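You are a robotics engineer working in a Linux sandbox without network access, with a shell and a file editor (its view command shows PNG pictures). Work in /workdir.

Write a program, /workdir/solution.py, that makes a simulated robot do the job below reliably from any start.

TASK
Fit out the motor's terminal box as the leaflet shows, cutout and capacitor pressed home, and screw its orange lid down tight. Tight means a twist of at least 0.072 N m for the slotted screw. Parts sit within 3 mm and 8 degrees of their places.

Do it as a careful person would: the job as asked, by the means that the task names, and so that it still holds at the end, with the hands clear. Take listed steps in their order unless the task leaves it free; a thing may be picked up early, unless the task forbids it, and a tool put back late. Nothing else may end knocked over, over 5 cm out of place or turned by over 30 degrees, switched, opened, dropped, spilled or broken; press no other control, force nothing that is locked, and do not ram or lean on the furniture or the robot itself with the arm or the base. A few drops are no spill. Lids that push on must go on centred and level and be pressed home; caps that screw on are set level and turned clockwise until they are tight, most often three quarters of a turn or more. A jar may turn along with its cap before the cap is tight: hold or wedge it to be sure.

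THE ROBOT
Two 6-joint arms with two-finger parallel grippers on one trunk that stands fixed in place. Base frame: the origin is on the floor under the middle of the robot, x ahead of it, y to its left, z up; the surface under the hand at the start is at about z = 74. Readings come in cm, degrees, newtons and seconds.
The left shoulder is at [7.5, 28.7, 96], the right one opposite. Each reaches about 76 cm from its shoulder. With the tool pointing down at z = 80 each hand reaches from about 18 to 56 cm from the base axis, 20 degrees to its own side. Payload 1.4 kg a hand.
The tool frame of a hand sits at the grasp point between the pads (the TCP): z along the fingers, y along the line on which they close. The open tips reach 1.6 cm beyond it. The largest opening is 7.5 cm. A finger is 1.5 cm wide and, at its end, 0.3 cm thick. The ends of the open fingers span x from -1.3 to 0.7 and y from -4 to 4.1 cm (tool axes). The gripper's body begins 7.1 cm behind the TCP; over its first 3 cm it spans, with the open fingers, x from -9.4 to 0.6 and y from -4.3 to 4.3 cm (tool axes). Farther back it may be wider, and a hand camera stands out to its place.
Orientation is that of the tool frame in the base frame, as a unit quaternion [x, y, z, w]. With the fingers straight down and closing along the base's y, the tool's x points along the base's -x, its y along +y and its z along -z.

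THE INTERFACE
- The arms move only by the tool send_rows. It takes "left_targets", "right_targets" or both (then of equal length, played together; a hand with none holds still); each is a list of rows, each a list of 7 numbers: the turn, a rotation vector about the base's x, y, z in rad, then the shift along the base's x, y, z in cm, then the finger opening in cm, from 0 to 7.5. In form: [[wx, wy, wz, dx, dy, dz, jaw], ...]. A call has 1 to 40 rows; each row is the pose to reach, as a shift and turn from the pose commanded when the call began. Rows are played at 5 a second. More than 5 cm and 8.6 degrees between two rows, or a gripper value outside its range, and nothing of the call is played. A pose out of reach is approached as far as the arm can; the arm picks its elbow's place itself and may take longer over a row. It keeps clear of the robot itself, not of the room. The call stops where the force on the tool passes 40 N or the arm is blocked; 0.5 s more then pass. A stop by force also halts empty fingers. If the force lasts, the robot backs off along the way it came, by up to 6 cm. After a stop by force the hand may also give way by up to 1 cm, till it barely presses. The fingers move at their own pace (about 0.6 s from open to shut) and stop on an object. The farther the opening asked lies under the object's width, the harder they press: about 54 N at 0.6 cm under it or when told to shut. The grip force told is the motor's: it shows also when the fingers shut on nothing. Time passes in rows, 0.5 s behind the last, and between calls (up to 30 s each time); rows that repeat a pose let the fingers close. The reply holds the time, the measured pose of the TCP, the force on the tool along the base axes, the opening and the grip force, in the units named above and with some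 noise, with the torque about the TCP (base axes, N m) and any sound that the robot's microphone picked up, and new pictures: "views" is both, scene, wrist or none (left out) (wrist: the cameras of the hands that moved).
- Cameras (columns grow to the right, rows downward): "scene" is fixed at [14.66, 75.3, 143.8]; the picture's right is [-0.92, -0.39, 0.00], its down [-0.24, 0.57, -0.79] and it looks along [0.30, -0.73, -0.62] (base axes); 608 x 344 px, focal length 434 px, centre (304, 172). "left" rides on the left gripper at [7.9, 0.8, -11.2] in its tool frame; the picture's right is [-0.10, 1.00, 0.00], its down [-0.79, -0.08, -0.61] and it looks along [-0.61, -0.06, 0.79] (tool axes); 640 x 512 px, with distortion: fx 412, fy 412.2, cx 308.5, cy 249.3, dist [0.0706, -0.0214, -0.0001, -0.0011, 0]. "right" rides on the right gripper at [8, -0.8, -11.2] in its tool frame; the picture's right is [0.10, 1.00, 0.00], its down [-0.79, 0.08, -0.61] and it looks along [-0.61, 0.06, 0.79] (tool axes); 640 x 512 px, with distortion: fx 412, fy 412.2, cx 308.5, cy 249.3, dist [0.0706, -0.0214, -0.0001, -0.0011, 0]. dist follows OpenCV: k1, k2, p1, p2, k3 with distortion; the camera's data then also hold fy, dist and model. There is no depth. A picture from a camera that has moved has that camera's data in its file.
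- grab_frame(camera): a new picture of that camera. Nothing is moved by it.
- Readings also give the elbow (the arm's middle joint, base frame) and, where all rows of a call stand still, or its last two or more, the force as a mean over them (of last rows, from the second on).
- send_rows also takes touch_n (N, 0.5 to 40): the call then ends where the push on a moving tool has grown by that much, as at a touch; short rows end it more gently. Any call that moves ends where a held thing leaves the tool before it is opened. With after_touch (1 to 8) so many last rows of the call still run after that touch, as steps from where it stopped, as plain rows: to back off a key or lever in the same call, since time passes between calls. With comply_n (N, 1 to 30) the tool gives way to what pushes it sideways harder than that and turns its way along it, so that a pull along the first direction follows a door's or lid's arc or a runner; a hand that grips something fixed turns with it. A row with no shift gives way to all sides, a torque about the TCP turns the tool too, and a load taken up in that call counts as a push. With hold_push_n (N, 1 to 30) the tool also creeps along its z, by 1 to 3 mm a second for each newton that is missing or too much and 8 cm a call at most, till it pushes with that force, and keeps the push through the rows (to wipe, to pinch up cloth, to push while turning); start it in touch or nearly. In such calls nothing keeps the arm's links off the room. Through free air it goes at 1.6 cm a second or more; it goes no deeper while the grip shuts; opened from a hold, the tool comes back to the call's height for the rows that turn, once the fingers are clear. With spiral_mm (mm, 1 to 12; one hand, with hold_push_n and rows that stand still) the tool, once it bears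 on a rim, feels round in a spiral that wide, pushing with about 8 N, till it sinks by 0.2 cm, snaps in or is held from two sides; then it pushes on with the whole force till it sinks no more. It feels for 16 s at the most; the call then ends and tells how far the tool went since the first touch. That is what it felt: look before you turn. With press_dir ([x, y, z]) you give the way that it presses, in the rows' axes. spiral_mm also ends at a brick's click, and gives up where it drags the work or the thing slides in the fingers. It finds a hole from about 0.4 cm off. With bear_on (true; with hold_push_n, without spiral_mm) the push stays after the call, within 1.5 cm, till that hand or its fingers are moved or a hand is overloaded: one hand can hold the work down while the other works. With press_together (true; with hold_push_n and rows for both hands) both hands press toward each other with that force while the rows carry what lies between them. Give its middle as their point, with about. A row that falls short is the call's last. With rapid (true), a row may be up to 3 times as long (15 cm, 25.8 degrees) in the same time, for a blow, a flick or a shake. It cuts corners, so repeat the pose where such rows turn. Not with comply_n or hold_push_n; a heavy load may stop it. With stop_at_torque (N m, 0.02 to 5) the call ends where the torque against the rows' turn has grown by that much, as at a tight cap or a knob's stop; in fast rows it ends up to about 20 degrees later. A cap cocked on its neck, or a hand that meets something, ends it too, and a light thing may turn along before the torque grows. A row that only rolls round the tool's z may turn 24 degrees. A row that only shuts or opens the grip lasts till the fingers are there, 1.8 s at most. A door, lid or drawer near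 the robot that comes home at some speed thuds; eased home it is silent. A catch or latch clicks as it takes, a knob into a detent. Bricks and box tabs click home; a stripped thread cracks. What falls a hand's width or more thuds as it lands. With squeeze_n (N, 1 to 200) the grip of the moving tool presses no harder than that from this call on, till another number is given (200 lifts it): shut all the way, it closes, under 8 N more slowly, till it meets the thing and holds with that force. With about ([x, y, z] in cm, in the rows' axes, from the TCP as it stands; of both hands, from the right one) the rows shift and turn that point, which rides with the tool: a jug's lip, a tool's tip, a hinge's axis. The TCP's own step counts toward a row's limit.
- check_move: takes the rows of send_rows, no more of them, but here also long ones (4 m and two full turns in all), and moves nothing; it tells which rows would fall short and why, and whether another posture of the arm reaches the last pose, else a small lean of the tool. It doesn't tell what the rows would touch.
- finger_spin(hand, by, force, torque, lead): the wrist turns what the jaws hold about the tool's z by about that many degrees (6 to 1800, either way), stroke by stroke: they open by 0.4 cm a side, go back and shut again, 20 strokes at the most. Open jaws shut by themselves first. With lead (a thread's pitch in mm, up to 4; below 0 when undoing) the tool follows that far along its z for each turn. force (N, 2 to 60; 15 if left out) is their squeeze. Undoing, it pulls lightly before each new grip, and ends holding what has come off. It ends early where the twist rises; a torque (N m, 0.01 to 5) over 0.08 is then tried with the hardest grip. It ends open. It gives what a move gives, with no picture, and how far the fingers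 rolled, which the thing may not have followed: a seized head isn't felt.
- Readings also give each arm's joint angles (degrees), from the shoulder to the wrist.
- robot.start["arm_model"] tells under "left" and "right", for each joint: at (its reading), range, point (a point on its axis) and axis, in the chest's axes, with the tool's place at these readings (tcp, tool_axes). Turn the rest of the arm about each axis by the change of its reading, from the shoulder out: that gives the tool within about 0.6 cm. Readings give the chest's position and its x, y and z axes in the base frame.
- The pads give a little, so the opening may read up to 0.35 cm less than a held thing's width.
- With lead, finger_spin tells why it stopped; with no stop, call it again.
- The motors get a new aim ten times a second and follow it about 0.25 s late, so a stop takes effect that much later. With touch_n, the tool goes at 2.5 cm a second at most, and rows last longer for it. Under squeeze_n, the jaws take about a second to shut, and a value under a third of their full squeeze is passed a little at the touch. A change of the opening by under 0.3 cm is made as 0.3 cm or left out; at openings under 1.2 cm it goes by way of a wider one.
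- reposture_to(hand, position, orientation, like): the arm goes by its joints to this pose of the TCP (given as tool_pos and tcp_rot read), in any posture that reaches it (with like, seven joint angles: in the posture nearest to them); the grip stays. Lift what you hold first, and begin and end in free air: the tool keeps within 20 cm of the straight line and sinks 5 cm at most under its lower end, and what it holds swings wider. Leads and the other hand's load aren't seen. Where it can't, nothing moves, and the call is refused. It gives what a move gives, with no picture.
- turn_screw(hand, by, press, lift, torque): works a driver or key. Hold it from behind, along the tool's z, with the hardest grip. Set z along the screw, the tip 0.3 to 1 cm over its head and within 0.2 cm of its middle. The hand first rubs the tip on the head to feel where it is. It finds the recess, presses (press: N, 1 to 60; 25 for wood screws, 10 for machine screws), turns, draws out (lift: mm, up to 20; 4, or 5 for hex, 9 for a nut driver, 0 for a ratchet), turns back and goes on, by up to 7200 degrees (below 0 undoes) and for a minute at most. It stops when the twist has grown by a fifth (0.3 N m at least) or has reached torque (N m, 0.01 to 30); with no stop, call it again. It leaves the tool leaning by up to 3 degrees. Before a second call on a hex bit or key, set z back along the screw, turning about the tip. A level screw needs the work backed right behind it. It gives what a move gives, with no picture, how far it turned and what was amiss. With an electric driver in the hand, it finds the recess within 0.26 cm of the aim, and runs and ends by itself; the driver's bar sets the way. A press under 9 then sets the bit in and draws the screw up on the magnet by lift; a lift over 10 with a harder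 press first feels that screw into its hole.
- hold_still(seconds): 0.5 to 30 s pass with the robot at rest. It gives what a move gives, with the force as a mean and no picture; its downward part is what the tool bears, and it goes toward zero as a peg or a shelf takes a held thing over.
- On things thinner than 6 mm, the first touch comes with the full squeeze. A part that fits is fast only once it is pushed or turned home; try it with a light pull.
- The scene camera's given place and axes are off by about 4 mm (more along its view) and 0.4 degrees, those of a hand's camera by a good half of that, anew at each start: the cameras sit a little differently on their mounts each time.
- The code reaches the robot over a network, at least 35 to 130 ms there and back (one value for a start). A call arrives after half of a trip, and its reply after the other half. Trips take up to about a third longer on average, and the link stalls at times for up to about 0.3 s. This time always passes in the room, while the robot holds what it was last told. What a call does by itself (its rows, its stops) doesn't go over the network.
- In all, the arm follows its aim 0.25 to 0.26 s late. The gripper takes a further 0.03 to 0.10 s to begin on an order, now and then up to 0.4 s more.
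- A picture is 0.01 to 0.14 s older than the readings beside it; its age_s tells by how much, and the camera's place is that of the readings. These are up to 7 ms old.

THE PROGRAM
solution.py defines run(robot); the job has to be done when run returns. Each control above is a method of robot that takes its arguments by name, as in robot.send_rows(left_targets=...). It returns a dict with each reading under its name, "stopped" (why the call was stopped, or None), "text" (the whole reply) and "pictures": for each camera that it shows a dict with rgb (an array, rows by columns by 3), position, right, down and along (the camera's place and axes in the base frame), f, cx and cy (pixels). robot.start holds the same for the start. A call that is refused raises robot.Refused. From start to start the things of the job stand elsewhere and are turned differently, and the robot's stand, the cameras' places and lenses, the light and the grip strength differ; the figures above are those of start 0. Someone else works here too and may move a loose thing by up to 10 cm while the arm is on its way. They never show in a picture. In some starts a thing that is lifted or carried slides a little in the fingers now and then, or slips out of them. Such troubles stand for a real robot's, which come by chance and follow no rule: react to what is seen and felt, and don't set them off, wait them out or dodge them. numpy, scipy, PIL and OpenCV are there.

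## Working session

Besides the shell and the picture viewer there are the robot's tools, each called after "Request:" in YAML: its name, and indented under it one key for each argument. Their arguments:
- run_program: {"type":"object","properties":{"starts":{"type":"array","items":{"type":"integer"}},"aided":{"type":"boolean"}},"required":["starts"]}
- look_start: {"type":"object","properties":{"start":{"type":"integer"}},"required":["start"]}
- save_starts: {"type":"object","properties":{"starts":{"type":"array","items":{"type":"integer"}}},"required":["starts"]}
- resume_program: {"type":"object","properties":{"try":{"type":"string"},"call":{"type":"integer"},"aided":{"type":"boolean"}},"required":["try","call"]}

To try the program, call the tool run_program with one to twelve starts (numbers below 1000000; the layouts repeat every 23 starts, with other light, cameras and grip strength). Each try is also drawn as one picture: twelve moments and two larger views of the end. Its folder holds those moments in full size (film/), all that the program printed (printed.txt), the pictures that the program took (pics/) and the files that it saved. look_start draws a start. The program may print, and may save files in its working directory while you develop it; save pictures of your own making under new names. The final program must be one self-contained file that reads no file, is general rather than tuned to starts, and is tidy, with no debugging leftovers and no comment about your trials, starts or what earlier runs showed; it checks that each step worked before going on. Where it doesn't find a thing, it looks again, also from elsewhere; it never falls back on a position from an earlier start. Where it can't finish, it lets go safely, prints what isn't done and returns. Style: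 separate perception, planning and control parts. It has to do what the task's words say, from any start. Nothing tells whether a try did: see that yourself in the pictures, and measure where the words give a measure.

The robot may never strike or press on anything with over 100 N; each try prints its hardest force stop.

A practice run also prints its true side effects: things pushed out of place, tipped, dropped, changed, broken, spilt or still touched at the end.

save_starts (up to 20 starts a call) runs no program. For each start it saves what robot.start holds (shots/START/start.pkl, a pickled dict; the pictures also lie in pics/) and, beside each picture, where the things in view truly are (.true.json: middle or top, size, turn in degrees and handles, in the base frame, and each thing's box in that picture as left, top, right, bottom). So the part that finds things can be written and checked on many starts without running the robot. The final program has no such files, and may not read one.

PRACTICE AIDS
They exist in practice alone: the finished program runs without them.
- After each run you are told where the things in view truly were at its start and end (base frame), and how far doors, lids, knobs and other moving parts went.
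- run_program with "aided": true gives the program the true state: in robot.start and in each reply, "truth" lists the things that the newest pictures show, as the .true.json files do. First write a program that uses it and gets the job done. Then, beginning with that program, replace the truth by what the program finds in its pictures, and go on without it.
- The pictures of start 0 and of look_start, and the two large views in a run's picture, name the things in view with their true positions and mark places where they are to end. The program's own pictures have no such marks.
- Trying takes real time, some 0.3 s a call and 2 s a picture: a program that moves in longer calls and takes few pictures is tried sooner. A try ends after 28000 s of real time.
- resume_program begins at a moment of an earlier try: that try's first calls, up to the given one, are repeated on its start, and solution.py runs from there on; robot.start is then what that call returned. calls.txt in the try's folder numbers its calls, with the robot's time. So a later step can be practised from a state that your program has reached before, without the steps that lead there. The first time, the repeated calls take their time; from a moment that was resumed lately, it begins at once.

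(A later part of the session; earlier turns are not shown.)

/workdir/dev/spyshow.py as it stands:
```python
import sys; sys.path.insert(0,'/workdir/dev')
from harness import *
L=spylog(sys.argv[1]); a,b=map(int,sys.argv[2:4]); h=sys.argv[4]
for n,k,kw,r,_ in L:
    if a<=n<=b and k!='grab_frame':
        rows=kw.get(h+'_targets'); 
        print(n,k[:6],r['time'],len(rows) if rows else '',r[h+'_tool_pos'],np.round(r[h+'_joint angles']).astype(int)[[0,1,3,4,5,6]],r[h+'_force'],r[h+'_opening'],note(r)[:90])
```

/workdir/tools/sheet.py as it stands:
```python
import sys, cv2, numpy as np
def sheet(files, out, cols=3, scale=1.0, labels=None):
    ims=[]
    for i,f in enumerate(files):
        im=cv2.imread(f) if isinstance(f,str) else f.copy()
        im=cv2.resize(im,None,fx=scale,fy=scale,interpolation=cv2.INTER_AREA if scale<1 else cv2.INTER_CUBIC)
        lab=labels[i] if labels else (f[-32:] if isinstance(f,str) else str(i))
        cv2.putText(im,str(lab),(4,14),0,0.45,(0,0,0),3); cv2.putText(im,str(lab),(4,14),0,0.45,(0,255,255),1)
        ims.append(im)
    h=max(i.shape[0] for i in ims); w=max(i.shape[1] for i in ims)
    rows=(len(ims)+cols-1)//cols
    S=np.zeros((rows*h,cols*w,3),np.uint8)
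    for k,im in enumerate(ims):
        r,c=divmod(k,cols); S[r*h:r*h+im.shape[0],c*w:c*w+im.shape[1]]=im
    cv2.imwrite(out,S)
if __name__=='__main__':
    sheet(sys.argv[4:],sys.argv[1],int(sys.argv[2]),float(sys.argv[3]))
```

```bash
cd /workdir && cat src/70_fitting.py
```

```text
class Load:
    """A part in a hand: its grip is its pose in the tool's frame."""

    def __init__(self, hand, part, grip, width):
        self.hand, self.part, self.grip, self.width = hand, part, grip, width

    def felt(self):
        return -0.36 < self.hand.opening - self.width < 0.25

    def like(self, grip):
        return angle_between(self.grip, grip) < 5 and np.linalg.norm((self.grip - grip)[:3, 3]) < 0.3

    def easiest(self, stations, space, nearer=0.0):
        """The station at which the part is best let go as it is held now, with the fingers allowed nearer to things."""
        eased = [Station(s.pose, s.spare, s.rise, s.touch - nearer, s.steepest) for s in stations]
        return easiest_stop(eased, space, self.grip, self.width)

    def check(self, view, screens=(), least=2.0):
        """Makes sure that the part is still held; returns whether it has moved by more than least pixels."""
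        fit = fit_held(view, self.part, self.grip, screens)
        if not self.felt() or fit.share < 0.45:
            raise Trouble(f"the {self.part.name} is not in the fingers as it should be")
        before = view.tool @ self.grip
        ends = np.array([self.part.low, self.part.high])
        moved = np.abs(view.project(ends, fit.pose) - view.project(ends, before)).max() > least
        if moved:
            self.grip = inverse(view.tool) @ fit.pose
        return moved


class Site:
    """The box, or the lid once it is on, as one arm's camera last saw it, with the parts that are in it."""

    def __init__(self, cell, hand):
        self.cell, self.hand, self.pose = cell, hand, cell.box
        self.shape = LID.shape if any(part is LID for part, _ in cell.placed) else BOX
        self.parts = [(part.shape, seat) for part, seat in cell.placed if self.shape is BOX or part is SCREW]

    def screens(self):
        return [(shape, self.pose @ seat) for shape, seat in self.parts + [(self.shape, np.eye(4))]]

    def sight(self, held=()):
        """Takes a picture and fits the site's pose to it; held lists shapes and their grips."""
        return self.fit_to(self.hand.look(), held)

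    def fit_to(self, view, held=(), wide=False):
        screens = self.screens()[:-1] + [(shape, view.tool @ grip) for shape, grip in held]
        known, tilt = self.pose, 0.7
        if self.shape is not BOX:
            known, tilt = frame(rz(heading(known[:3, 0])), known[:3, 3]), 0.5
            self.shape = closed_box(self.cell.lid_slip, *walls_in_view(view, known))
        self.fit = track_box(view, self.shape, known, belief((tilt, tilt, 0.7), 0.5), screens, wide)
        if self.fit.share < 0.45 or self.fit.count < 25:
            self.cell.astray = True
            raise Trouble("the box does not look as expected")
        self.pose = self.fit.pose
        if self.fit.share > 0.8 and self.fit.count > 90:
            self.cell.follow_box(self.pose)
        return view


class Approach:
    """A held part on its way to a seat. Offsets are those of its lowest point, in the site's axes."""

    flicker, spread = 2.0, 1.0

    def __init__(self, load, site, station, space, rng):
        self.load, self.hand, self.site, self.station, self.space, self.rng = load, load.hand, site, station, space, rng
        self.seating, self.doubt, self.first_grip = SEATINGS[load.part], None, load.grip
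        self.seat = shift(z=-self.seating.release) @ inverse(site.pose) @ station.pose

    def tool(self, offset):
        return self.site.pose @ shift(*offset) @ self.seat @ inverse(self.load.grip)

    def offset(self):
        foot = [self.load.part.low * Z]
        return (apply(inverse(self.site.pose) @ self.hand.pose @ self.load.grip, foot) - apply(self.seat, foot))[0]

    def sight(self):
        view = self.site.sight([(self.load.part.shape, self.load.grip)])
        if self.load.check(view, self.site.screens(), self.flicker if self.doubt else 2.0) or self.doubt is None:
            sight = unit((view.tool @ self.load.grip - view.pose)[:3, 3]) @ self.site.pose[:3, :3]
            self.doubt = Doubt(sight, self.spread, self.rng)
            if not (self.load.like(self.first_grip) or self.load.easiest([self.station], self.space, 0.3)):
                raise Trouble(f"the {self.load.part.name} has slid too far in the fingers")

    def first_aim(self):
        return np.zeros(3)

    def is_inside(self, aim):
        return (self.offset() - aim)[2] < self.seating.inside

    def work_in(self, command, height):
        """Pushes straight down on a part that is only part of the way in, and rocks it a little."""
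        if height < self.seating.inside:
            return
        for newtons in (3, 6):
            here = self.offset()
            for sway in (0.25 * X, -0.25 * X, 0.25 * Y, -0.25 * Y, 0 * Z):
                self.hand.bear(self.tool(here + sway - 0.3 * Z), (self.site.pose @ self.seat)[:3, 3], newtons, 1)
            if self.offset()[2] < self.seating.inside - 0.25:
                break
        self.sight()

    def find_way_in(self, tries=30):
        """Touches down lightly till the part sinks past the height at which a miss is stopped, correcting the
        command each time by a share of the miss that the camera saw. Returns the command for the seat."""
        seating, entry, doubt = self.seating, max(self.seating.ledges), None
        self.hand.reach(self.tool((0, 0, entry + 0.7)), 0.3)
        self.sight()
        for count in range(tries):
            if doubt is not self.doubt:
                aim = self.first_aim()
                doubt, command, since = self.doubt, self.tool(aim), count
            command[2, 3] = self.tool(aim)[2, 3]
            self.hand.dip(command, *((entry + 0.7, seating.trial) if count > since else (entry + 1, entry + 0.5)))
            self.sight()
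            if (self.offset() - aim)[2] < entry - 0.2 and np.linalg.norm(self.offset()[:2]) < 0.5:
                self.work_in(command, (self.offset() - aim)[2])
            last, miss, inside = aim, self.offset() - aim, self.is_inside(aim)
            aside = np.linalg.norm(miss[:2])
            if inside and aside < 0.5 and abs(miss[1]) < seating.slack * (1 + count / 10):
                return command
            if not inside and count > since and doubt is self.doubt:
                self.doubt.stopped_at(self.offset(), seating.ledges)
                aim, miss = self.doubt.aim(self.rng), miss * min(1.0, 0.5 / aside)
            command[:3, 3] += self.site.pose[:3, :3] @ (aim - last - max(0.4, 1 / (1 + 0.4 * (count - since))) * miss)
        raise Trouble(f"the {self.load.part.name} does not go in")

    def lower(self, command):
        """Lowers the part that has found its way in, and pushes on it."""
        if self.seating.push:
            heights = np.arange(self.seating.trial, -0.1, -0.3)
            self.hand.follow([self.hand.arm.solve(shift(z=z) @ command) for z in (*heights, -0.1)])
        for newtons in np.arange(3, self.seating.push + 1, 3):
            if not self.hand.snapped:
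                self.hand.bear(shift(z=-0.1) @ command, (self.site.pose @ self.seat)[:3, 3], newtons)
        self.hand.ease()

    def go_in(self):
        self.sight()
        self.lower(self.find_way_in())


class HeldTooDeep(Trouble):
    """A screw does not stand out far enough from the fingertips."""


class Threading(Approach):
    """A screw on its way through the lid into the box. The pictures don't tell its height well, so that is felt,
    and it is let go only when it stands in the thread."""

    flicker, spread, groundings = 4.0, 1.7, 0

    def first_aim(self):
        """Touches the lid beside the hole."""
        beside = 0.4 * np.sign(self.seat[:3, 3]) * (1, 1, 0)
        command = self.tool(beside)
        self.hand.dip(command, SHANK_LENGTH + 1, SHANK_LENGTH + 0.5)
        self.sight()
        command[:2, 3] -= self.site.pose[:2, :2] @ (self.offset() - beside)[:2]
        self.hand.dip(command, SHANK_LENGTH + 0.7, self.seating.trial - 0.1)
        self.sight()
        self.doubt.stopped_at(self.offset(), self.seating.ledges)
        return self.doubt.aim(self.rng)

    def is_inside(self, aim):
        """Whether the screw is surely past the box's rim, or likely so with the fingertips down on the lid."""
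        chance = self.doubt.chance_below(self.offset()[2], min(self.seating.ledges) - 0.08)
        grounded = lowest_point(inverse(self.site.pose) @ self.hand.pose, self.hand.opening) < LID_PLATE + 0.1
        self.groundings += grounded and chance <= 0.4
        if self.groundings > 2:
            raise HeldTooDeep("the fingertips meet the lid before the screw is in")
        return chance > (0.4 if grounded else 0.9)

    def work_in(self, command, height):
        self.hand.follow([self.hand.arm.solve(shift(z=z) @ command) for z in (0.4, 0.2, 0.0, 0.0)])
        self.sight()


class Covering(Approach):
    """The lid on its way onto the box. It hides the box, which is therefore sighted from beside it."""

    def lookouts(self):
        """Offsets at which the box is in sight: on both sides of it where the arm can get there."""
        offsets = np.array([(x, 0, self.seating.above) for x in (-5.5, 5.5, -4, 4)])
        tools = np.array([self.tool(offset) for offset in offsets])
        cost = sum(self.space.work_cost(shift(z=z) @ tools, self.load.width) for z in (0, 1))
        if not np.isfinite(cost).any():
            raise Trouble("the box cannot be seen past the lid")
        return offsets[np.isfinite(cost)][:2]

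    def aim_from(self, lookouts):
        poses = []
        for offset in lookouts:
            self.hand.reach(self.tool(offset + Z))
            self.hand.dip(self.tool(offset), 1, 0)
            self.sight()
            poses.append(self.site.pose)
        self.site.pose = poses[0] @ from_twist(twist(inverse(poses[0]) @ poses[-1]) / 2)
        self.hand.reach(self.tool(self.seating.above * Z))

    def hover(self):
        """The command that brings the lid right over the box, as it lies in the fingers after that."""
        for _ in range(4):
            command = self.hand.land(self.tool(0 * Z), 1.7, 0.9)
            if not self.load.check(self.hand.look()):
                return command
        raise Trouble("the lid keeps sliding in the fingers")

    def set_on(self, command):
        """Lowers the lid till its lips are between the walls, and a little to one side if they land on these.
        Returns whether that worked."""
        asides, aim = itertools.cycle((0.1, -0.1, 0.2, -0.2, 0.0)), 0.0
        for count in range(11):
            self.hand.dip(command, 1.5, self.seating.trial)
            x, y, z = self.offset()
            inside = z < self.seating.inside + 0.006 * count
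            if inside and abs(y) < self.seating.slack * (1 + count / 3):
                return True
            if not inside and count % 2 and self.load.check(self.hand.look(), least=4.0):
                break
            aim, gain = x if inside else next(asides) if abs(x - aim) < 0.06 else aim, max(0.7 - 0.1 * count, 0.4)
            command = shift(*self.site.pose[:3, :3] @ (0.7 * (aim - x), -gain * y, 0)) @ command
        self.hand.reach(shift(z=self.seating.above) @ self.hand.pose, 0.3)
        return False

    def go_in(self):
        for _ in range(3):
            self.load.check(self.hand.look())
            self.aim_from(self.lookouts())
            if self.set_on(self.hover()):
                return
        raise Trouble("the lid does not go onto the box")


class Driver:
    """Turns one screw home with the fingertips, stroke by stroke."""

    def __init__(self, site, tools):
        self.site, self.hand, self.tools = site, site.hand, tools
        self.commands, self.sure, self.press = None, 0, STROKE_PRESS

    def miss(self):
        """How far the fingertips are from where a stroke begins."""
        return (apply(self.hand.pose, [TIP_Z * Z]) - apply(self.site.pose @ self.tools[0], [TIP_Z * Z]))[0]

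    def take_hold(self):
        """Comes down around the head and shuts the fingers on it; the camera checks the first landings."""
        hand = self.hand
        for count in range(8):
            hand.dip(self.commands[0], STROKE_LIFT, -self.press)
            if self.sure < 2 or np.linalg.norm(self.miss()[:2]) > 0.15:
                self.site.sight()
                miss = self.miss()
                self.commands[:, :2, 3] -= (0.8 if count == self.sure == 0 else 0.5) * miss[:2]
                self.commands[:, 2, 3] = (self.site.pose @ self.tools)[:, 2, 3]
                self.sure = self.sure + 1 if np.linalg.norm(miss[:2]) < 0.12 else 0
                if np.linalg.norm(miss[:2]) > 0.2:
                    continue
                if miss[2] > 0.25 and self.press < 0.6:
                    self.press += 0.1
            hand.set_jaw(0)
            if 0.6 < hand.opening < 1.1:
                return
            self.sure = 0
            self.let_go(0)
        raise Trouble("a screw's head cannot be gripped")

    def let_go(self, step):
        """Opens the fingers at a step of the stroke. Shut ones rise first, lest they wedge between head and hood."""
        if self.hand.opening < 0.6:
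            self.hand.follow([self.hand.arm.solve(shift(z=STROKE_LIFT) @ self.commands[step])] * 3)
        self.hand.set_jaw(STROKE_OPENING)

    def stroke(self):
        """One turn and the way back; returns the degrees turned and whether the twist ended the turn."""
        hand, tight = self.hand, False
        self.take_hold()
        postures = hand.arm.solve(shift(z=-self.press) @ self.commands)
        try:
            hand.follow([*postures[1:], postures[-1]], stop_at_torque=TIGHT_TORQUE)
        except Stopped as stop:
            tight, self.sure = "torque" in str(stop), min(self.sure, 1)
        reached = int(np.argmin(np.linalg.norm(postures - hand.posture, axis=1)))
        turned, held = 5.0 * reached, hand.opening > 0.6
        self.let_go(reached)
        hand.follow(hand.arm.solve(shift(z=STROKE_LIFT) @ self.commands[[reached, *range(reached, -1, -1)]]))
        return turned * held, tight and held and turned < 45

    def tighten(self, degrees):
        """Strokes till the twist has stopped two of them in a row; False if these degrees don't lead to that."""
        self.site.sight()
        self.commands, stops = self.site.pose @ self.tools, 0
        while degrees > 0 and stops < 2:
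            turned, tight = self.stroke()
            degrees, stops = degrees - max(turned, 30), stops + 1 if tight else 0
        return stops == 2


class Fitter(Workcell):
    """Takes the parts from the bench and puts them into their places."""

    def __init__(self, robot):
        super().__init__(robot)
        self.aimed, self.depths, self.manner = None, collections.defaultdict(float), None

    def grip_deeper(self, by):
        """Changes how far the fingertips go past a screw's head when they come as they did last time."""
        self.depths[self.manner] = np.clip(self.depths[self.manner] + by, -0.3, 0.3)

    def touch_down(self, hand, thing, move):
        """Sets the open fingertips on the bench, which tells how far away that is, and then around a thing: the
        nearer to their lowest corner, the less they have to keep clear of the place that it goes to. If they land
        on something beside it, they are opened less."""
        lean = (thing.pose @ move.tool)[2, 0]
        self.manner = hand.name, lean > 0
        grasp = move.tool @ shift(x=lean * (0.25 * (lean > 0) + 0.42 * (not move.final) + 2 * self.depths[self.manner]))
        command = thing.pose @ grasp
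        for count in range(7):
            hand.dip(command, 1.5, -0.5 if count else -0.7)
            thing.pose = pose = find_at_fingertips(hand.look(), thing)
            miss = (pose @ grasp - hand.pose)[:2, 3]
            if lowest_point(hand.pose, hand.opening) > PERCHED and hand.jaw > move.width + 1.0:
                hand.set_jaw(hand.jaw - 0.35)
            elif np.hypot(*miss @ rz(heading(hand.pose[:3, 1]))[:2, :2] * (0.45, 1)) < 0.1 + 0.025 * count:
                return
            command = frame((pose @ grasp)[:3, :3], (*(command[:2, 3] + miss / (1 + 0.3 * count)), (pose @ grasp)[2, 3]))
        raise Trouble(f"the fingers do not get around the {thing.part.name}")

    def pick(self, thing, move):
        hand, part = self.hands[move.hand], thing.part
        self.travel(hand, hand.arm.solve(shift(z=BENCH_RISE) @ thing.pose @ move.tool), move.opening)
        pose = find_again(mask_out(hand.look(), self.touching(thing)), thing)
        if pose is None:
            if thing.on_box():
                self.lose(thing)
            raise Trouble(f"the {part.name} is no longer where it was")
        thing.pose = pose
        if part is SCREW:
            self.touch_down(hand, thing, move)
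        else:
            hand.settle(shift(z=0.8) @ pose @ move.tool, (0.1, 0.1, 0.3), 3)
            hand.reach(pose @ move.tool, 0.3)
        self.load = self.pinch_askew(hand, thing, move) if move.askew else self.grip_squarely(hand, thing, move)
        by_an_edge = part is SCREW and hand.opening < 0.735 and self.depths[self.manner] < 0.2
        if by_an_edge or not self.load.felt():
            if part is SCREW:
                self.grip_deeper(0.12)
            self.let_go(BENCH_RISE, BENCH_SPARE)
            raise Trouble(f"the fingers did not close on the {part.name} as they should")
        self.loose = [t for t in self.loose if t is not thing and (t.part is not part or part is SCREW)]
        hand.reach(shift(z=BENCH_RISE) @ hand.pose)
        hand.rest()
        if not move.askew:
            self.load.check(hand.look(), least=0.0)

    def grip_squarely(self, hand, thing, move):
        grip = move.grip.copy()
        grip[[0, 2], 3] = (inverse(hand.pose) @ thing.pose)[[0, 2], 3]
        hand.set_jaw(0)
        return Load(hand, thing.part, grip, move.width)

    def pinch_askew(self, hand, thing, move):
        """Shuts the jaws while the tool sinks, so that the lower finger stays down."""
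        posture = hand.arm.solve(shift(z=-move.sink - 0.3 * (thing.part is not LID)) @ hand.pose)
        hand.jaw = (hand.jaw + move.width) / 2
        hand.send([hand.command + posture - hand.posture], 0.2)
        hand.set_jaw(0)
        return Load(hand, thing.part, move.grip, max(hand.opening, 0.7))

    def rake(self, thing, move):
        """Sets the shut fingertips down behind a part, or on its far edge, and draws it along the bench."""
        hand = self.hands[move.hand]
        self.travel(hand, hand.arm.solve(shift(z=RAKE_RISE) @ thing.pose @ move.tool), 0)
        seen = find_again(hand.look(), thing)
        start = (thing.pose if seen is None else frame(thing.pose[:3, :3], seen[:3, 3])) @ move.tool
        hand.settle(shift(z=0.7) @ start, (0.1, 0.1, 0.3), 3)
        hand.reach(shift(z=-0.5) @ start, 0.3)
        thing.pose = shift(*move.stroke - 0.7 * unit(move.stroke)) @ thing.pose
        hand.reach(shift(*move.stroke - 0.5 * Z) @ start, 0.15)
        hand.reach(shift(*move.stroke + RAKE_RISE * Z) @ start, 0.3)
        hand.rest()

    def let_go(self, rise, spare):
        hand, width = self.load.hand, max(self.load.width, self.load.hand.opening)
        hand.set_jaw(width + spare)
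        self.load = None
        hand.reach(shift(z=rise) @ hand.pose, 0.3)
        hand.rest()

    def free_stop(self):
        """The station on the bench at which the held part is set down most easily."""
        load, space = self.load, self.space(self.load.hand)
        stops = bench_stops(load.part, {0} | set().union(*load.part.detours), space, self.clutter, self.box)
        tight = [Station(stop.pose, 0.5, stop.rise, -0.3) for stop in stops]
        for options in (stops, tight, [any_way_up(stop, load.part, load.grip, load.width) for stop in stops]):
            stop = load.easiest(options, space)
            if stop:
                return stop
        raise Missing(f"there is no room to set the {load.part.name} down")

    def put_down(self, station=None):
        """Sets the held part down on the bench: at this station if the part lies well in the fingers for that."""
        load, hand = self.load, self.load.hand
        for _ in range(3):
            station, grip = station or self.free_stop(), load.grip
            self.travel(hand, hand.arm.solve(shift(z=station.rise) @ station.pose @ inverse(grip)))
            if hand.opening < EMPTY:
                raise Trouble(f"the {load.part.name} has slipped out of the fingers")
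            load.width = load.width if load.felt() else hand.opening
            with contextlib.suppress(Trouble):
                load.check(hand.look())
            if load.like(grip) or load.easiest([station], self.space(hand), 0.4):
                break
            station = None
        else:
            raise Trouble(f"the {load.part.name} keeps sliding in the fingers")
        hand.reach(shift(z=-0.7) @ station.pose @ inverse(load.grip), 0.15)
        hand.ease()
        rest = int(np.argmax([rest[2, :3] @ station.pose[2, :3] for rest in load.part.rests]))
        self.loose.append(Thing(load.part, rest, hand.pose @ load.grip))
        self.aimed = None
        self.let_go(station.rise, station.spare)

    def insert(self, station):
        """Sets the held part into its seat and lets go. The site and the seat that it aims at are kept."""
        hand, kind = self.load.hand, {LID: Covering, SCREW: Threading}.get(self.load.part, Approach)
        approach = kind(self.load, Site(self, hand), station, self.space(hand), self.rng)
        self.travel(hand, hand.arm.solve(approach.tool(approach.seating.above * Z)))
        self.aimed = approach.site, approach.seat
        for either in self.hands.values():
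            either.snapped = False
        try:
            approach.go_in()
        except HeldTooDeep:
            self.grip_deeper(-0.15)
            raise
        self.let_go(station.rise, station.spare)

    def poise(self, place, newtons, opening, yaws):
        """Brings the fingertips over a place in the box's frame. Returns the hand, the tool's pose with them at
        the place, and where that is."""
        plan = plan_press([self.space(hand) for hand in self.usable], self.box @ shift(*place), newtons, opening, yaws)
        if plan is None:
            raise Missing("the fingertips cannot get to it")
        hand, tool = self.hands[plan[0]], inverse(self.box) @ plan[1]
        site = Site(self, hand)
        self.travel(hand, hand.arm.solve(shift(z=3) @ self.box @ tool), opening)
        site.sight()
        hand.settle(shift(z=0.9) @ site.pose @ tool, (0.08, 0.08, 0.2), 3)
        return hand, site.pose @ tool, apply(site.pose, [place])[0]

    def centre_capacitor(self, seat):
        """Slides the capacitor along its clips by shutting the fingers lightly on its two ends."""
        hand, tool, _ = self.poise(seat[:3, 3] + 0.7 * Z, 0, FULL_OPENING, (0, 180))
        hand.settle(tool, (0.15, 0.06, 0.15), 3)
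        hand.set_jaw(2 * CAPACITOR.high[1] - 0.2, 5)
        hand.set_jaw(FULL_OPENING)
        hand.reach(shift(z=3) @ tool, 0.3)

    def press_home(self, part, seat):
        """Presses on a part's top with the fingertips, harder and harder till it is heard to snap."""
        opening, sunk = (1.4, 0.25) if part is CAPACITOR else (0.0, 0.0)
        yaws = [yaw for yaw in range(0, 360, 10) if not opening or abs(wrap(yaw - 90, 180)) <= 30]
        hand, tool, top = self.poise(seat[:3, 3] + (part.high - sunk) * Z, HARDEST_PRESS, opening, yaws)
        hand.reach(shift(z=-0.25) @ tool, 0.15)
        with contextlib.suppress(Stopped):
            hand.press(shift(z=-0.25) @ tool, top)
        hand.follow([hand.arm.solve(tool)], 0.5)
        hand.reach(shift(z=3) @ tool, 0.3)

    def goals(self, part, seats):
        """The stations at which a part is let go over these seats."""
        seating, (spare, touch) = SEATINGS[part], {LID: (1.2, 0.1), SCREW: (0.7, 0.0)}.get(part, (0.5, 0.1))
        rise, steepest = seating.above - seating.release, 45 if part is SCREW else 90
        return [Station(self.box @ shift(z=seating.release) @ seat, spare, rise, touch, steepest) for seat in seats]

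    def plan(self, thing, goals):
        """The first move that brings a loose part towards one of the goals, or None."""
        part, spaces = thing.part, [self.space(hand, thing) for hand in self.usable]
        if part is SCREW and thing.rest:
            return plan_topple(thing, spaces, self.clutter, self.rng)
        stops = functools.partial(bench_stops, part, part.detours[thing.rest], spaces[0], self.clutter, self.box)
        moves = plan_moves(part, on_bench(part, thing.pose), goals, stops, spaces)
        move = moves[0] if moves else plan_fetch(thing, stops(), spaces, self.rng)
        return move if move and not move.doubtful() else plan_rake(thing, spaces, self.clutter, self.rng) or move

    def next_move(self, thing, goals):
        """Plans a move. Where there is no sure one, more looks clear the map, and then its margins are cut."""
        views, move = [], None
        for count, self.clutter.slack in enumerate((0.0, 0.0, 0.7, 1.5)):
            if count:
                views.append(self.look_at(thing.pose[:3, 3], 25, views))
                self.study(views[-1:])
            move = self.plan(thing, goals) or move
            if move and not move.doubtful():
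                break
        if move is None:
            raise Missing(f"the {thing.part.name} lies where it cannot be gripped")
        return move

    def target(self, move, goals):
        """The station that a move can end at, given how the part truly lies in the fingers; or None."""
        if self.load.like(move.grip):
            return move.target
        stations, nearer = (goals, 0.12) if move.final else ([move.target], 0.4)
        return self.load.easiest(stations, self.space(self.load.hand), nearer)

    def recover(self):
        """After trouble: lifts the hand clear and, if it still holds a part, sets that down on the bench."""
        for hand in self.out:
            with contextlib.suppress(Stopped):
                if not self.load and hand.jaw < hand.opening - 0.3:
                    hand.set_jaw(hand.opening + 0.8)
                if hand.opening < hand.jaw - 0.5 and hand.opening < 1.5:
                    hand.set_jaw(0)
                hand.lead = np.zeros(6)
                hand.reach(shift(z=np.clip(RIM_Z + 5 - hand.pose[2, 3], 0, 3)) @ hand.pose, 0.3)
                hand.rest()
        if self.load and self.load.hand.opening >= EMPTY:
            self.put_down()
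        elif self.load:
            self.lost.append(self.load.hand.pose[:3, 3])
            self.load = None
        views = []
        while self.astray and len(views) < 3:
            views.append(self.look_at(self.box[:3, 3], 26, views, steepest=35))
            with contextlib.suppress(Trouble):
                Site(self, self.hands[views[-1].hand]).fit_to(views[-1], wide=True)
```

```bash
cd /workdir && ls runs/077_start141 | tr '\n' ' ' | cut -c1-1500; echo; cd dev && python spyshow.py 077_start141 552 562 left | cut -c1-260; cd .. && python tools/sheet.py tmp/a.png 2 1.0 runs/077_start141/561_seated.jpg runs/077_start141/647_trouble.jpg
```

```text
102_held.jpg 106_block.jpg 108_block.jpg 110_block.jpg 112_block.jpg 118_block.jpg 126_seated.jpg 133_pre.jpg 139_held.jpg 143_cutout.jpg 145_cutout.jpg 147_cutout.jpg 149_cutout.jpg 160_seated.jpg 181_pre.jpg 189_held.jpg 205_pre.jpg 212_held.jpg 216_capac.jpg 218_capac.jpg 220_capac.jpg 222_capac.jpg 227_seated.jpg 250_pre.jpg 257_held.jpg 261_grommet.jpg 263_grommet.jpg 265_grommet.jpg 267_grommet.jpg 276_seated.jpg 286_pre.jpg 293_held.jpg 295_trouble.jpg 307_pre.jpg 315_held.jpg 334_pre.jpg 340_held.jpg 347_lid.jpg 350_lid.jpg 365_side.jpg 371_pre.jpg 373_tips.jpg 377_held.jpg 380_slotted.jpg 382_slotted.jpg 384_slotted.jpg 386_slotted.jpg 388_slotted.jpg 390_slotted.jpg 392_slotted.jpg 397_seated.jpg 406_pre.jpg 408_tips.jpg 412_trouble.jpg 426_pre.jpg 428_tips.jpg 432_held.jpg 436_slotted.jpg 438_slotted.jpg 440_slotted.jpg 442_slotted.jpg 444_slotted.jpg 446_slotted.jpg 448_slotted.jpg 453_seated.jpg 461_pre.jpg 463_tips.jpg 467_held.jpg 484_pre.jpg 486_tips.jpg 488_tips.jpg 492_held.jpg 496_slotted.jpg 498_slotted.jpg 500_slotted.jpg 502_slotted.jpg 504_slotted.jpg 506_slotted.jpg 508_slotted.jpg 510_slotted.jpg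 512_slotted.jpg 514_slotted.jpg 519_seated.jpg 530_pre.jpg 532_tips.jpg 534_tips.jpg 536_tips.jpg 540_held.jpg 544_slotted.jpg 546_slotted.jpg 548_slotted.jpg 550_slotted.jpg 552_slotted.jpg 554_slotted.jpg 556_slotted.jpg 561_seated.jpg 602_head.jpg 647_trouble.jpg 688_trouble.jpg 732_trouble.jpg 73_pre.jpg 776_trouble.jpg 80_held.jpg 817_head.jpg 853_head.j

553 send_r 987.6 14 [53.94, 26.61, 90.75] [ -3  31  86  36  59 -42] [0.6, -0.2, 0.8] 0.77 
555 send_r 990.4 4 [53.96, 26.45, 90.65] [ -3  31  87  35  59 -42] [0.3, 1.6, 4.1] 0.77 
557 send_r 992.7 1 [53.97, 26.62, 90.65] [ -3  31  87  35  59 -42] [-5.1, -1.0, -0.8] 0.77 
558 send_r 994.0 1 [54.0, 26.49, 90.71] [ -3  31  87  35  59 -42] [-0.1, -0.3, 0.9] 1.57 heard: thud
559 send_r 995.2 3 [53.94, 26.46, 92.39] [ -3  30  84  39  58 -42] [-0.3, 0.3, -1.3] 1.57 
560 send_r 996.1 2 [53.94, 26.5, 92.42] [ -3  30  83  40  58 -42] [0.6, -1.0, -0.3] 1.57 
562 send_r 999.6 4 [53.2, 27.34, 94.76] [ -4  28  81  45  58 -43] [-3.2, -0.7, -0.4] 1.57 
```

View /workdir/tmp/a.png

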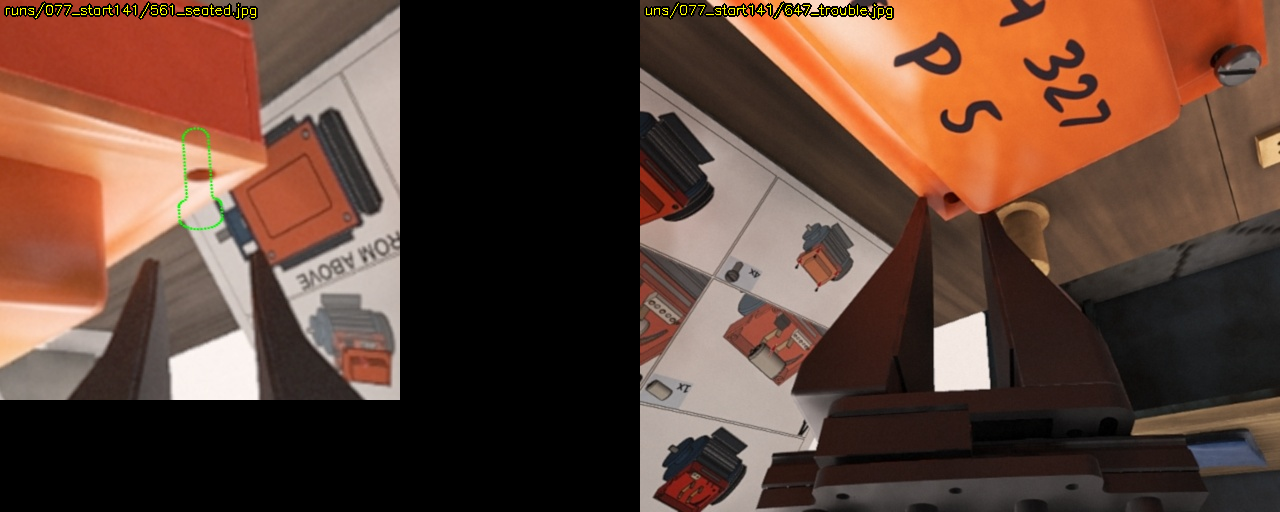

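```bash
cd /workdir && sed -n '/===== put the lid on/,/===== tighten the screw in hole 1/p' runs/077_start152/log.txt | cut -c1-190 | head -100
```

```text
[284 t=478] ===== put the lid on
[289 t=488] PLAN lid [ 31.87 -64.48] rest 0 score 1.00 right final lean 0 cost 4.1  true ([32.3, -64.1, 75.7], 0, 88.0)
 again [-0.02  0.02 -0.07  0.22]
picked lid right w5.72 lean 0/0 cost 4.1 [-0.3 -0.   2.4] [-0.28 -0.02  2.5 ] 5.63
  grip change [ 0. -0. -0.] [ 0.02 -0.02  0.1 ] goal
  lid off [-5.36 -0.1   3.3 ]
  306 aim [ 0.02  0.   -0.02] off [-5.36 -0.1   3.3 ] site 0.98 part 0.91 [-0.28  2.5 ] (-5.3, 0.0, 4.5, 1, 0.0)
  lid off [ 5.52 -0.08  2.72]
  309 aim [ 0.02  0.   -0.02] off [ 5.52 -0.08  2.72] site 0.96 part 0.95 [-0.28  2.5 ] (5.5, 0.1, 4.0, 0, 0.0)
  lid off [-0.03 -0.02  0.04]
  on [-0.17 -0.17  0.04  0.03  0.02  0.04]
[322 t=547] lid_on_box [ 0.19 -0.5   0.25 -0.12  0.03  0.12] [(-0.0, 0.1, 1.3, 0, 0.0)]
CHECKPOINT s5 call 322 t=547.2
[322 t=547] ===== set screw 1
[324 t=551] PLAN screw [ 43.85 -11.6 ] rest 0 score 0.81 right stop [ 37.74 -10.73] lean 15 cost 13.8  true ([44.0, -11.1, 74.4], 79, 70.0)
 again [-0.08 -0.03 -0.07  0.07]
  tips [-0.27  0.13  1.25]
picked screw right w0.88 lean 15/15 cost 13.8 [-0.26 -0.    1.24] [-0.3   0.03  1.25] 0.77
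  grip change [ 0.  0. -0.] [-0.03  0.03  0.01] goal
[341 t=593] put down [ 37.7  -10.71]
[345 t=597] PLAN screw [ 37.77 -10.57] rest 0 score 1.00 right final lean -39 cost 9.3  true ([38.3, -10.4, 74.3], 80, 86.0)
 again [-0.09 -0.18  0.04  0.28]
  tips [-0.14  0.12  1.53]
  tips [ 0.11 -0.06  1.32]
picked screw right w0.88 lean -39/40 cost 9.3 [ 0.04 -0.    1.38] [0.09 0.01 1.41] 0.77
  grip change [-0. -0. -0.] [0.05 0.01 0.04] goal
  361 aim [ 0.02  0.   -0.02] off [-0.07 -0.08  3.12] site 1.00 part 0.98 [0.17 1.46] (-4.4, -5.4, 2.8, 1, 69.0)
  363 aim [ 0.02  0.   -0.02] off [ 0.02 -0.01  2.28] site 0.97 part 0.98 [0.17 1.46] (-4.3, -5.4, 2.0, 1, 68.0)
  365 aim [ 0.02  0.   -0.02] off [-0.34 -0.56  2.1 ] site 0.99 part 0.93 [0.17 1.46] (-4.7, -6.0, 1.8, 2, 68.0)
  367 aim [ 0.02  0.   -0.02] off [-0.47 -0.2   1.59] site 0.99 part 0.91 [0.17 1.46] (-4.8, -5.6, 1.3, 2, 67.0)
  369 aim [ 0.01 -0.01  0.12] off [-0.01 -0.1   2.21] site 0.98 part 0.95 [0.17 1.46] (-4.3, -5.5, 1.9, 2, 68.0)
  371 aim [ 0.01 -0.01  0.12] off [ 0.07 -0.07  0.96] site 0.97 part 0.93 [0.09 1.41] (-4.2, -5.4, 0.6, 2, 68.0)
  373 aim [ 0.01 -0.01  0.12] off [ 0.   -0.06  0.72] site 0.98 part 0.87 [0.16 1.46] (-4.2, -5.4, 0.4, 0, 68.0)
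[378 t=660] seated [-0.96 -0.79 -0.05  0.05 -0.01 -0.21] [(-4.2, -5.4, 0.4, 0, 68.0)]
CHECKPOINT s6 call 378 t=659.8
[378 t=660] ===== set screw 2
[383 t=673] PLAN screw [ 32.53 -23.63] rest 0 score 0.80 right stop [ 37.74 -10.73] lean 10 cost 15.2  true ([33.1, -24.1, 74.4], 79, -21.0)
 again [ 0.15  0.11  0.08 -0.24]
  tips [-0.19  0.67  1.2 ]
  tips [-0.06  0.55  1.23]
picked screw right w1.8 lean 9/10 cost 15.2 [-0.08  0.55  1.15] [-0.1   0.48  1.25] 1.72
  grip change [ 0. -0. -0.] [-0.02 -0.07  0.1 ] goal
[402 t=714] put down [ 37.67 -10.72]
[406 t=717] PLAN screw [ 37.58 -10.62] rest 0 score 1.00 right final lean -39 cost 9.3  true ([38.2, -10.5, 74.3], 80, 85.0)
 again [-0.32 -0.14  0.07  0.  ]
  tips [0.05 0.   1.37]
  tips [0.2  0.01 1.25]
picked screw right w0.88 lean -39/40 cost 9.3 [ 0.04 -0.    1.38] [ 0.13 -0.    1.32] 0.77
  grip change [-0. -0. -0.] [ 0.09 -0.   -0.06] goal
  421 aim [ 0.01 -0.01  0.12] off [-0.11  0.1   2.94] site 0.98 part 0.88 [0.13 1.32] (-4.4, 5.7, 2.6, 4, -104.0)
  423 aim [ 0.01 -0.01  0.12] off [-0.14  0.14  2.4 ] site 0.98 part 0.89 [0.13 1.32] (-4.4, 5.7, 2.1, 5, -104.0)
  425 aim [ 0.01 -0.01  0.12] off [-0.14  0.35  2.28] site 0.98 part 0.93 [0.13 1.32] (-4.5, 6.0, 2.0, 5, -104.0)
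  427 aim [ 0.01 -0.01  0.12] off [-0.4   0.34  1.71] site 0.93 part 0.91 [0.24 1.39] (-4.7, 6.0, 1.3, 5, -104.0)
  429 aim [-0.02  0.01  0.23] off [0.08 0.07 2.38] site 0.93 part 0.89 [0.21 1.37] (-4.3, 5.8, 2.1, 4, -104.0)
  431 aim [-0.02  0.01  0.23] off [ 0.   -0.05  1.17] site 0.84 part 0.88 [0.2  1.37] (-4.4, 5.6, 0.9, 4, -104.0)
  433 aim [-0.02  0.01  0.23] off [ 0.09 -0.07  0.81] site 0.88 part 0.90 [0.19 1.36] (-4.4, 5.6, 0.5, 3, -101.0)
[438 t=775] seated [1.34 0.92 0.17 0.04 0.08 0.01] [(-4.3, -5.5, 0.4, 0, 68.0), (-4.3, 5.5, 0.4, 0, -101.0)]
CHECKPOINT s7 call 438 t=774.6
[438 t=775] ===== set screw 3
[442 t=782] PLAN screw [ 29.95 -21.64] rest 0 score 0.78 right final lean -34 cost 9.4  true ([30.4, -21.4, 74.3], 80, 102.0)
 again [-0.12 -0.06  0.17 -0.18]
  tips [0.29 0.05 1.17]
  tips [ 0.21 -0.07  1.23]
picked screw right w0.88 lean -34/45 cost 9.4 [ 0.03 -0.    1.37] [0.16 0.01 1.34] 0.77
  grip change [0. 0. 0.] [ 0.13  0.01 -0.02] goal
  458 aim [-0.02  0.01  0.23] off [-0.08 -0.27  2.86] site 0.98 part 0.92 [0.13 1.32] (4.2, -5.6, 2.5, 4, 64.0)
  460 aim [-0.02  0.01  0.23] off [ 0.01 -0.1   2.38] site 0.99 part 0.86 [0.12 1.32] (4.3, -5.4, 2.1, 4, 64.0)
  462 aim [-0.02  0.01  0.23] off [ 0.35 -0.47  2.1 ] site 0.79 part 0.88 [0.17 1.35] (4.7, -5.8, 1.9, 4, 64.0)
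  464 aim [-0.02  0.01  0.23] off [ 0.43 -0.3   1.38] site 0.81 part 0.85 [0.17 1.35] (4.8, -5.6, 1.3, 4, 63.0)
  466 aim [-0.01  0.02 -0.07] off [ 0.05 -0.12  2.1 ] site 0.90 part 0.89 [0.12 1.32] (4.3, -5.4, 1.8, 4, 64.0)
  468 aim [-0.01  0.02 -0.07] off [ 0.07 -0.02  1.06] site 0.84 part 0.86 [0.12 1.31] (4.4, -5.3, 0.8, 4, 64.0)
  470 aim [-0.01  0.02 -0.07] off [ 0.06 -0.02  1.07] site 0.85 part 0.86 [0.12 1.31] (4.4, -5.3, 0.8, 4, 63.0)
  472 aim [-0.05  0.03 -0.04] off [0.   0.02 1.15] site 0.87 part 0.86 [0.12 1.32] (4.2, -5.3, 0.9, 3, 64.0)
  474 aim [-0.05  0.03 -0.04] off [0.   0.01 1.12] site 0.83 part 0.86 [0.12 1.32] (4.2, -5.3, 0.9, 3, 63.0)
  476 aim [-0.06  0.04 -0.02] off [-0.01  0.07  1.57] site 0.92 part 0.89 [0.12 1.32] (4.3, -5.2, 1.3, 3, 63.0)
  478 aim [ 0.02 -0.12  0.03] off [ 0.   -0.13  0.76] site 0.84 part 0.85 [0.12 1.32] (4.2, -5.4, 0.6, 3, 63.0)
  480 aim [ 0.02 -0.12  0.03] off [-0.04 -0.13  0.77] site 0.85 part 0.90 [0.13 1.32] (4.3, -5.4, 0.6, 3, 63.0)
  [483 t=858.7] stopped in row 3 (right hand): the held thing left the tool; the commanded pose is now the measured one
[484 t=860] TROUBLE stopped in row 3 (right hand): the held thing left the tool; the commanded pose is now the measured one
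Trying again: stopped in row 3 (right hand): the held thing left the tool; the commanded pose is now the measured one.
[490 t=865] seated None [(-4.3, -5.5, 0.4, 0, 115.0), (-4.3, 5.5, 0.4, 0, -100.0), (4.5, -6.3, 0.2, 89, 105.0)]
[492 t=868] seated [ 0.26  0.04 -0.02 -0.6   0.65  0.15] [(-4.3, -5.5, 0.4, 0, 115.0), (-4.3, 5.5, 0.4, 0, -100.0), (4.5, -6.3, 0.2, 89, 105.0)]
[494 t=873] seated None [(-4.3, -5.5, 0.4, 0, 115.0), (-4.3, 5.5, 0.4, 0, -100.0), (4.5, -6.3, 0.2, 89, 105.0)]
[497 t=881] seated None [(-4.3, -5.5, 0.4, 0, 115.0), (-4.3, 5.5, 0.4, 0, -100.0), (4.5, -6.3, 0.2, 89, 105.0)]
[499 t=885] PLAN screw [ 46.97 -42.96] rest 0 score 0.77 right final lean -34 cost 9.4  true ([47.1, -42.2, 74.4], 79, 73.0)
 again [-0.8  -0.14 -0.22  0.1 ]
  tips [0.06 0.02 1.32]
picked screw right w0.88 lean -34/45 cost 9.4 [ 0.03 -0.    1.37] [-0.03 -0.01  1.36] 0.77
  grip change [0. 0. 0.] [-0.06 -0.01 -0.  ] goal
  513 aim [ 0.02 -0.12  0.03] off [-0.12  0.04  2.43] site 0.96 part 0.92 [0.04 1.41] (4.5, -6.3, 0.2, 89, 105.0)
  515 aim [ 0.02 -0.12  0.03] off [-0.01  0.04  2.36] site 0.94 part 0.89 [0.04 1.41] (4.5, -6.3, 0.2, 89, 105.0)
  517 aim [ 0.02 -0.12  0.03] off [ 0.37 -0.4   1.87] site 0.78 part 0.97 [0.03 1.4 ] (4.5, -6.3, 0.2, 89, 105.0)
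  519 aim [ 0.02 -0.12  0.03] off [ 0.4  -0.29  1.65] site 0.67 part 0.97 [0.03 1.4 ] (4.5, -6.3, 0.2, 89, 105.0)
  521 aim [ 0.01 -0.03  0.17] off [ 0.18 -0.23  2.48] site 0.97 part 0.89 [0.04 1.41] (4.5, -6.3, 0.2, 89, 105.0)
  523 aim [ 0.01 -0.03  0.17] off [-0.02  0.02  1.22] site 0.80 part 0.91 [0.04 1.4 ] (4.5, -6.3, 0.3, 75, 114.0)
  525 aim [ 0.01 -0.03  0.17] off [-0.04 -0.01  1.07] site 0.73 part 0.91 [0.04 1.4 ] (4.4, -6.2, 0.3, 72, 115.0)
[530 t=941] seated [ 0.85  0.03 -0.06  0.85 -0.38  0.18] [(-4.3, -5.5, 0.4, 0, 115.0), (4.3, -4.9, 1.0, 73, 45.0), (-4.3, 5.5, 0.4, 0, -100.0), (4.4, -6.4, 0.2, 89, 104.0)]
[534 t=945] seated None [(-4.3, -5.5, 0.4, 0, 115.0), (4.3, -4.9, 1.0, 73, 45.0), (-4.3, 5.5, 0.4, 0, -100.0), (4.4, -6.4, 0.2, 89, 104.0)]
[536 t=948] seated None [(-4.3, -5.5, 0.4, 0, 115.0), (4.3, -4.9, 1.0, 73, 45.0), (-4.3, 5.5, 0.4, 0, -100.0), (4.4, -6.4, 0.2, 89, 104.0)]
[538 t=951] seated None [(-4.3, -5.5, 0.4, 0, 115.0), (4.3, -4.9, 1.0, 73, 45.0), (-4.3, 5.5, 0.4, 0, -100.0), (4.4, -6.4, 0.2, 89, 104.0)]
```

```bash
cd /workdir && grep -n "def find_seated" -A42 src/35_finding.py; grep -n "def head_height" -A30 src/35_finding.py; grep -n "class Doubt" -A62 src/40_planning.py
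```

```text
677:class Doubt:
678-    """Guesses at how far a held part truly is from where the pictures put it, which is least sure along the line
679-    of sight. Each touch-down that is stopped makes some of them less likely."""
680-
681-    def __init__(self, sight, spread, rng, count=4000):
682-        self.errors = spread * (rng.normal(0, 0.04, (count, 3)) + 0.11 * rng.standard_t(3, (count, 1)) * sight)
683-        self.weights = np.full(count, 1 / count)
684-
685-    def stopped_at(self, offset, ledges):
686-        truly = offset + self.errors
687-        aside = np.linalg.norm(truly[:, :2], axis=1)
688-        chance = 0.004 + 0.08 * ((truly[:, 2] < max(ledges)) & (aside < 0.2))
689-        for height, (inner, outer) in ledges.items():
690-            over = (0.15 + ramp(aside - inner, -0.045, 0.045)) * (1 - ramp(aside - outer, 0, 0.1))
691-            chance += over * np.exp(-0.5 * ((truly[:, 2] - height) / 0.06) ** 2)
692-        self.weights *= chance
693-        self.weights /= self.weights.sum()
694-
695-    def chance_below(self, height, level):
696-        return self.weights @ (height + self.errors[:, 2] < level)
697-
698-    def aim(self, rng):
699-        """The seeming offset at which the part most likely is right over its seat."""
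700-        tried = self.errors[rng.choice(len(self.errors), 150, p=self.weights)]
701-        near = np.exp(-np.sum((tried[:, None, :2] - self.errors[:, :2]) ** 2, 2) / (2 * 0.06**2)) * self.weights
702-        best = near[near.sum(1).argmax()]
703-        return -best @ self.errors / best.sum()
```

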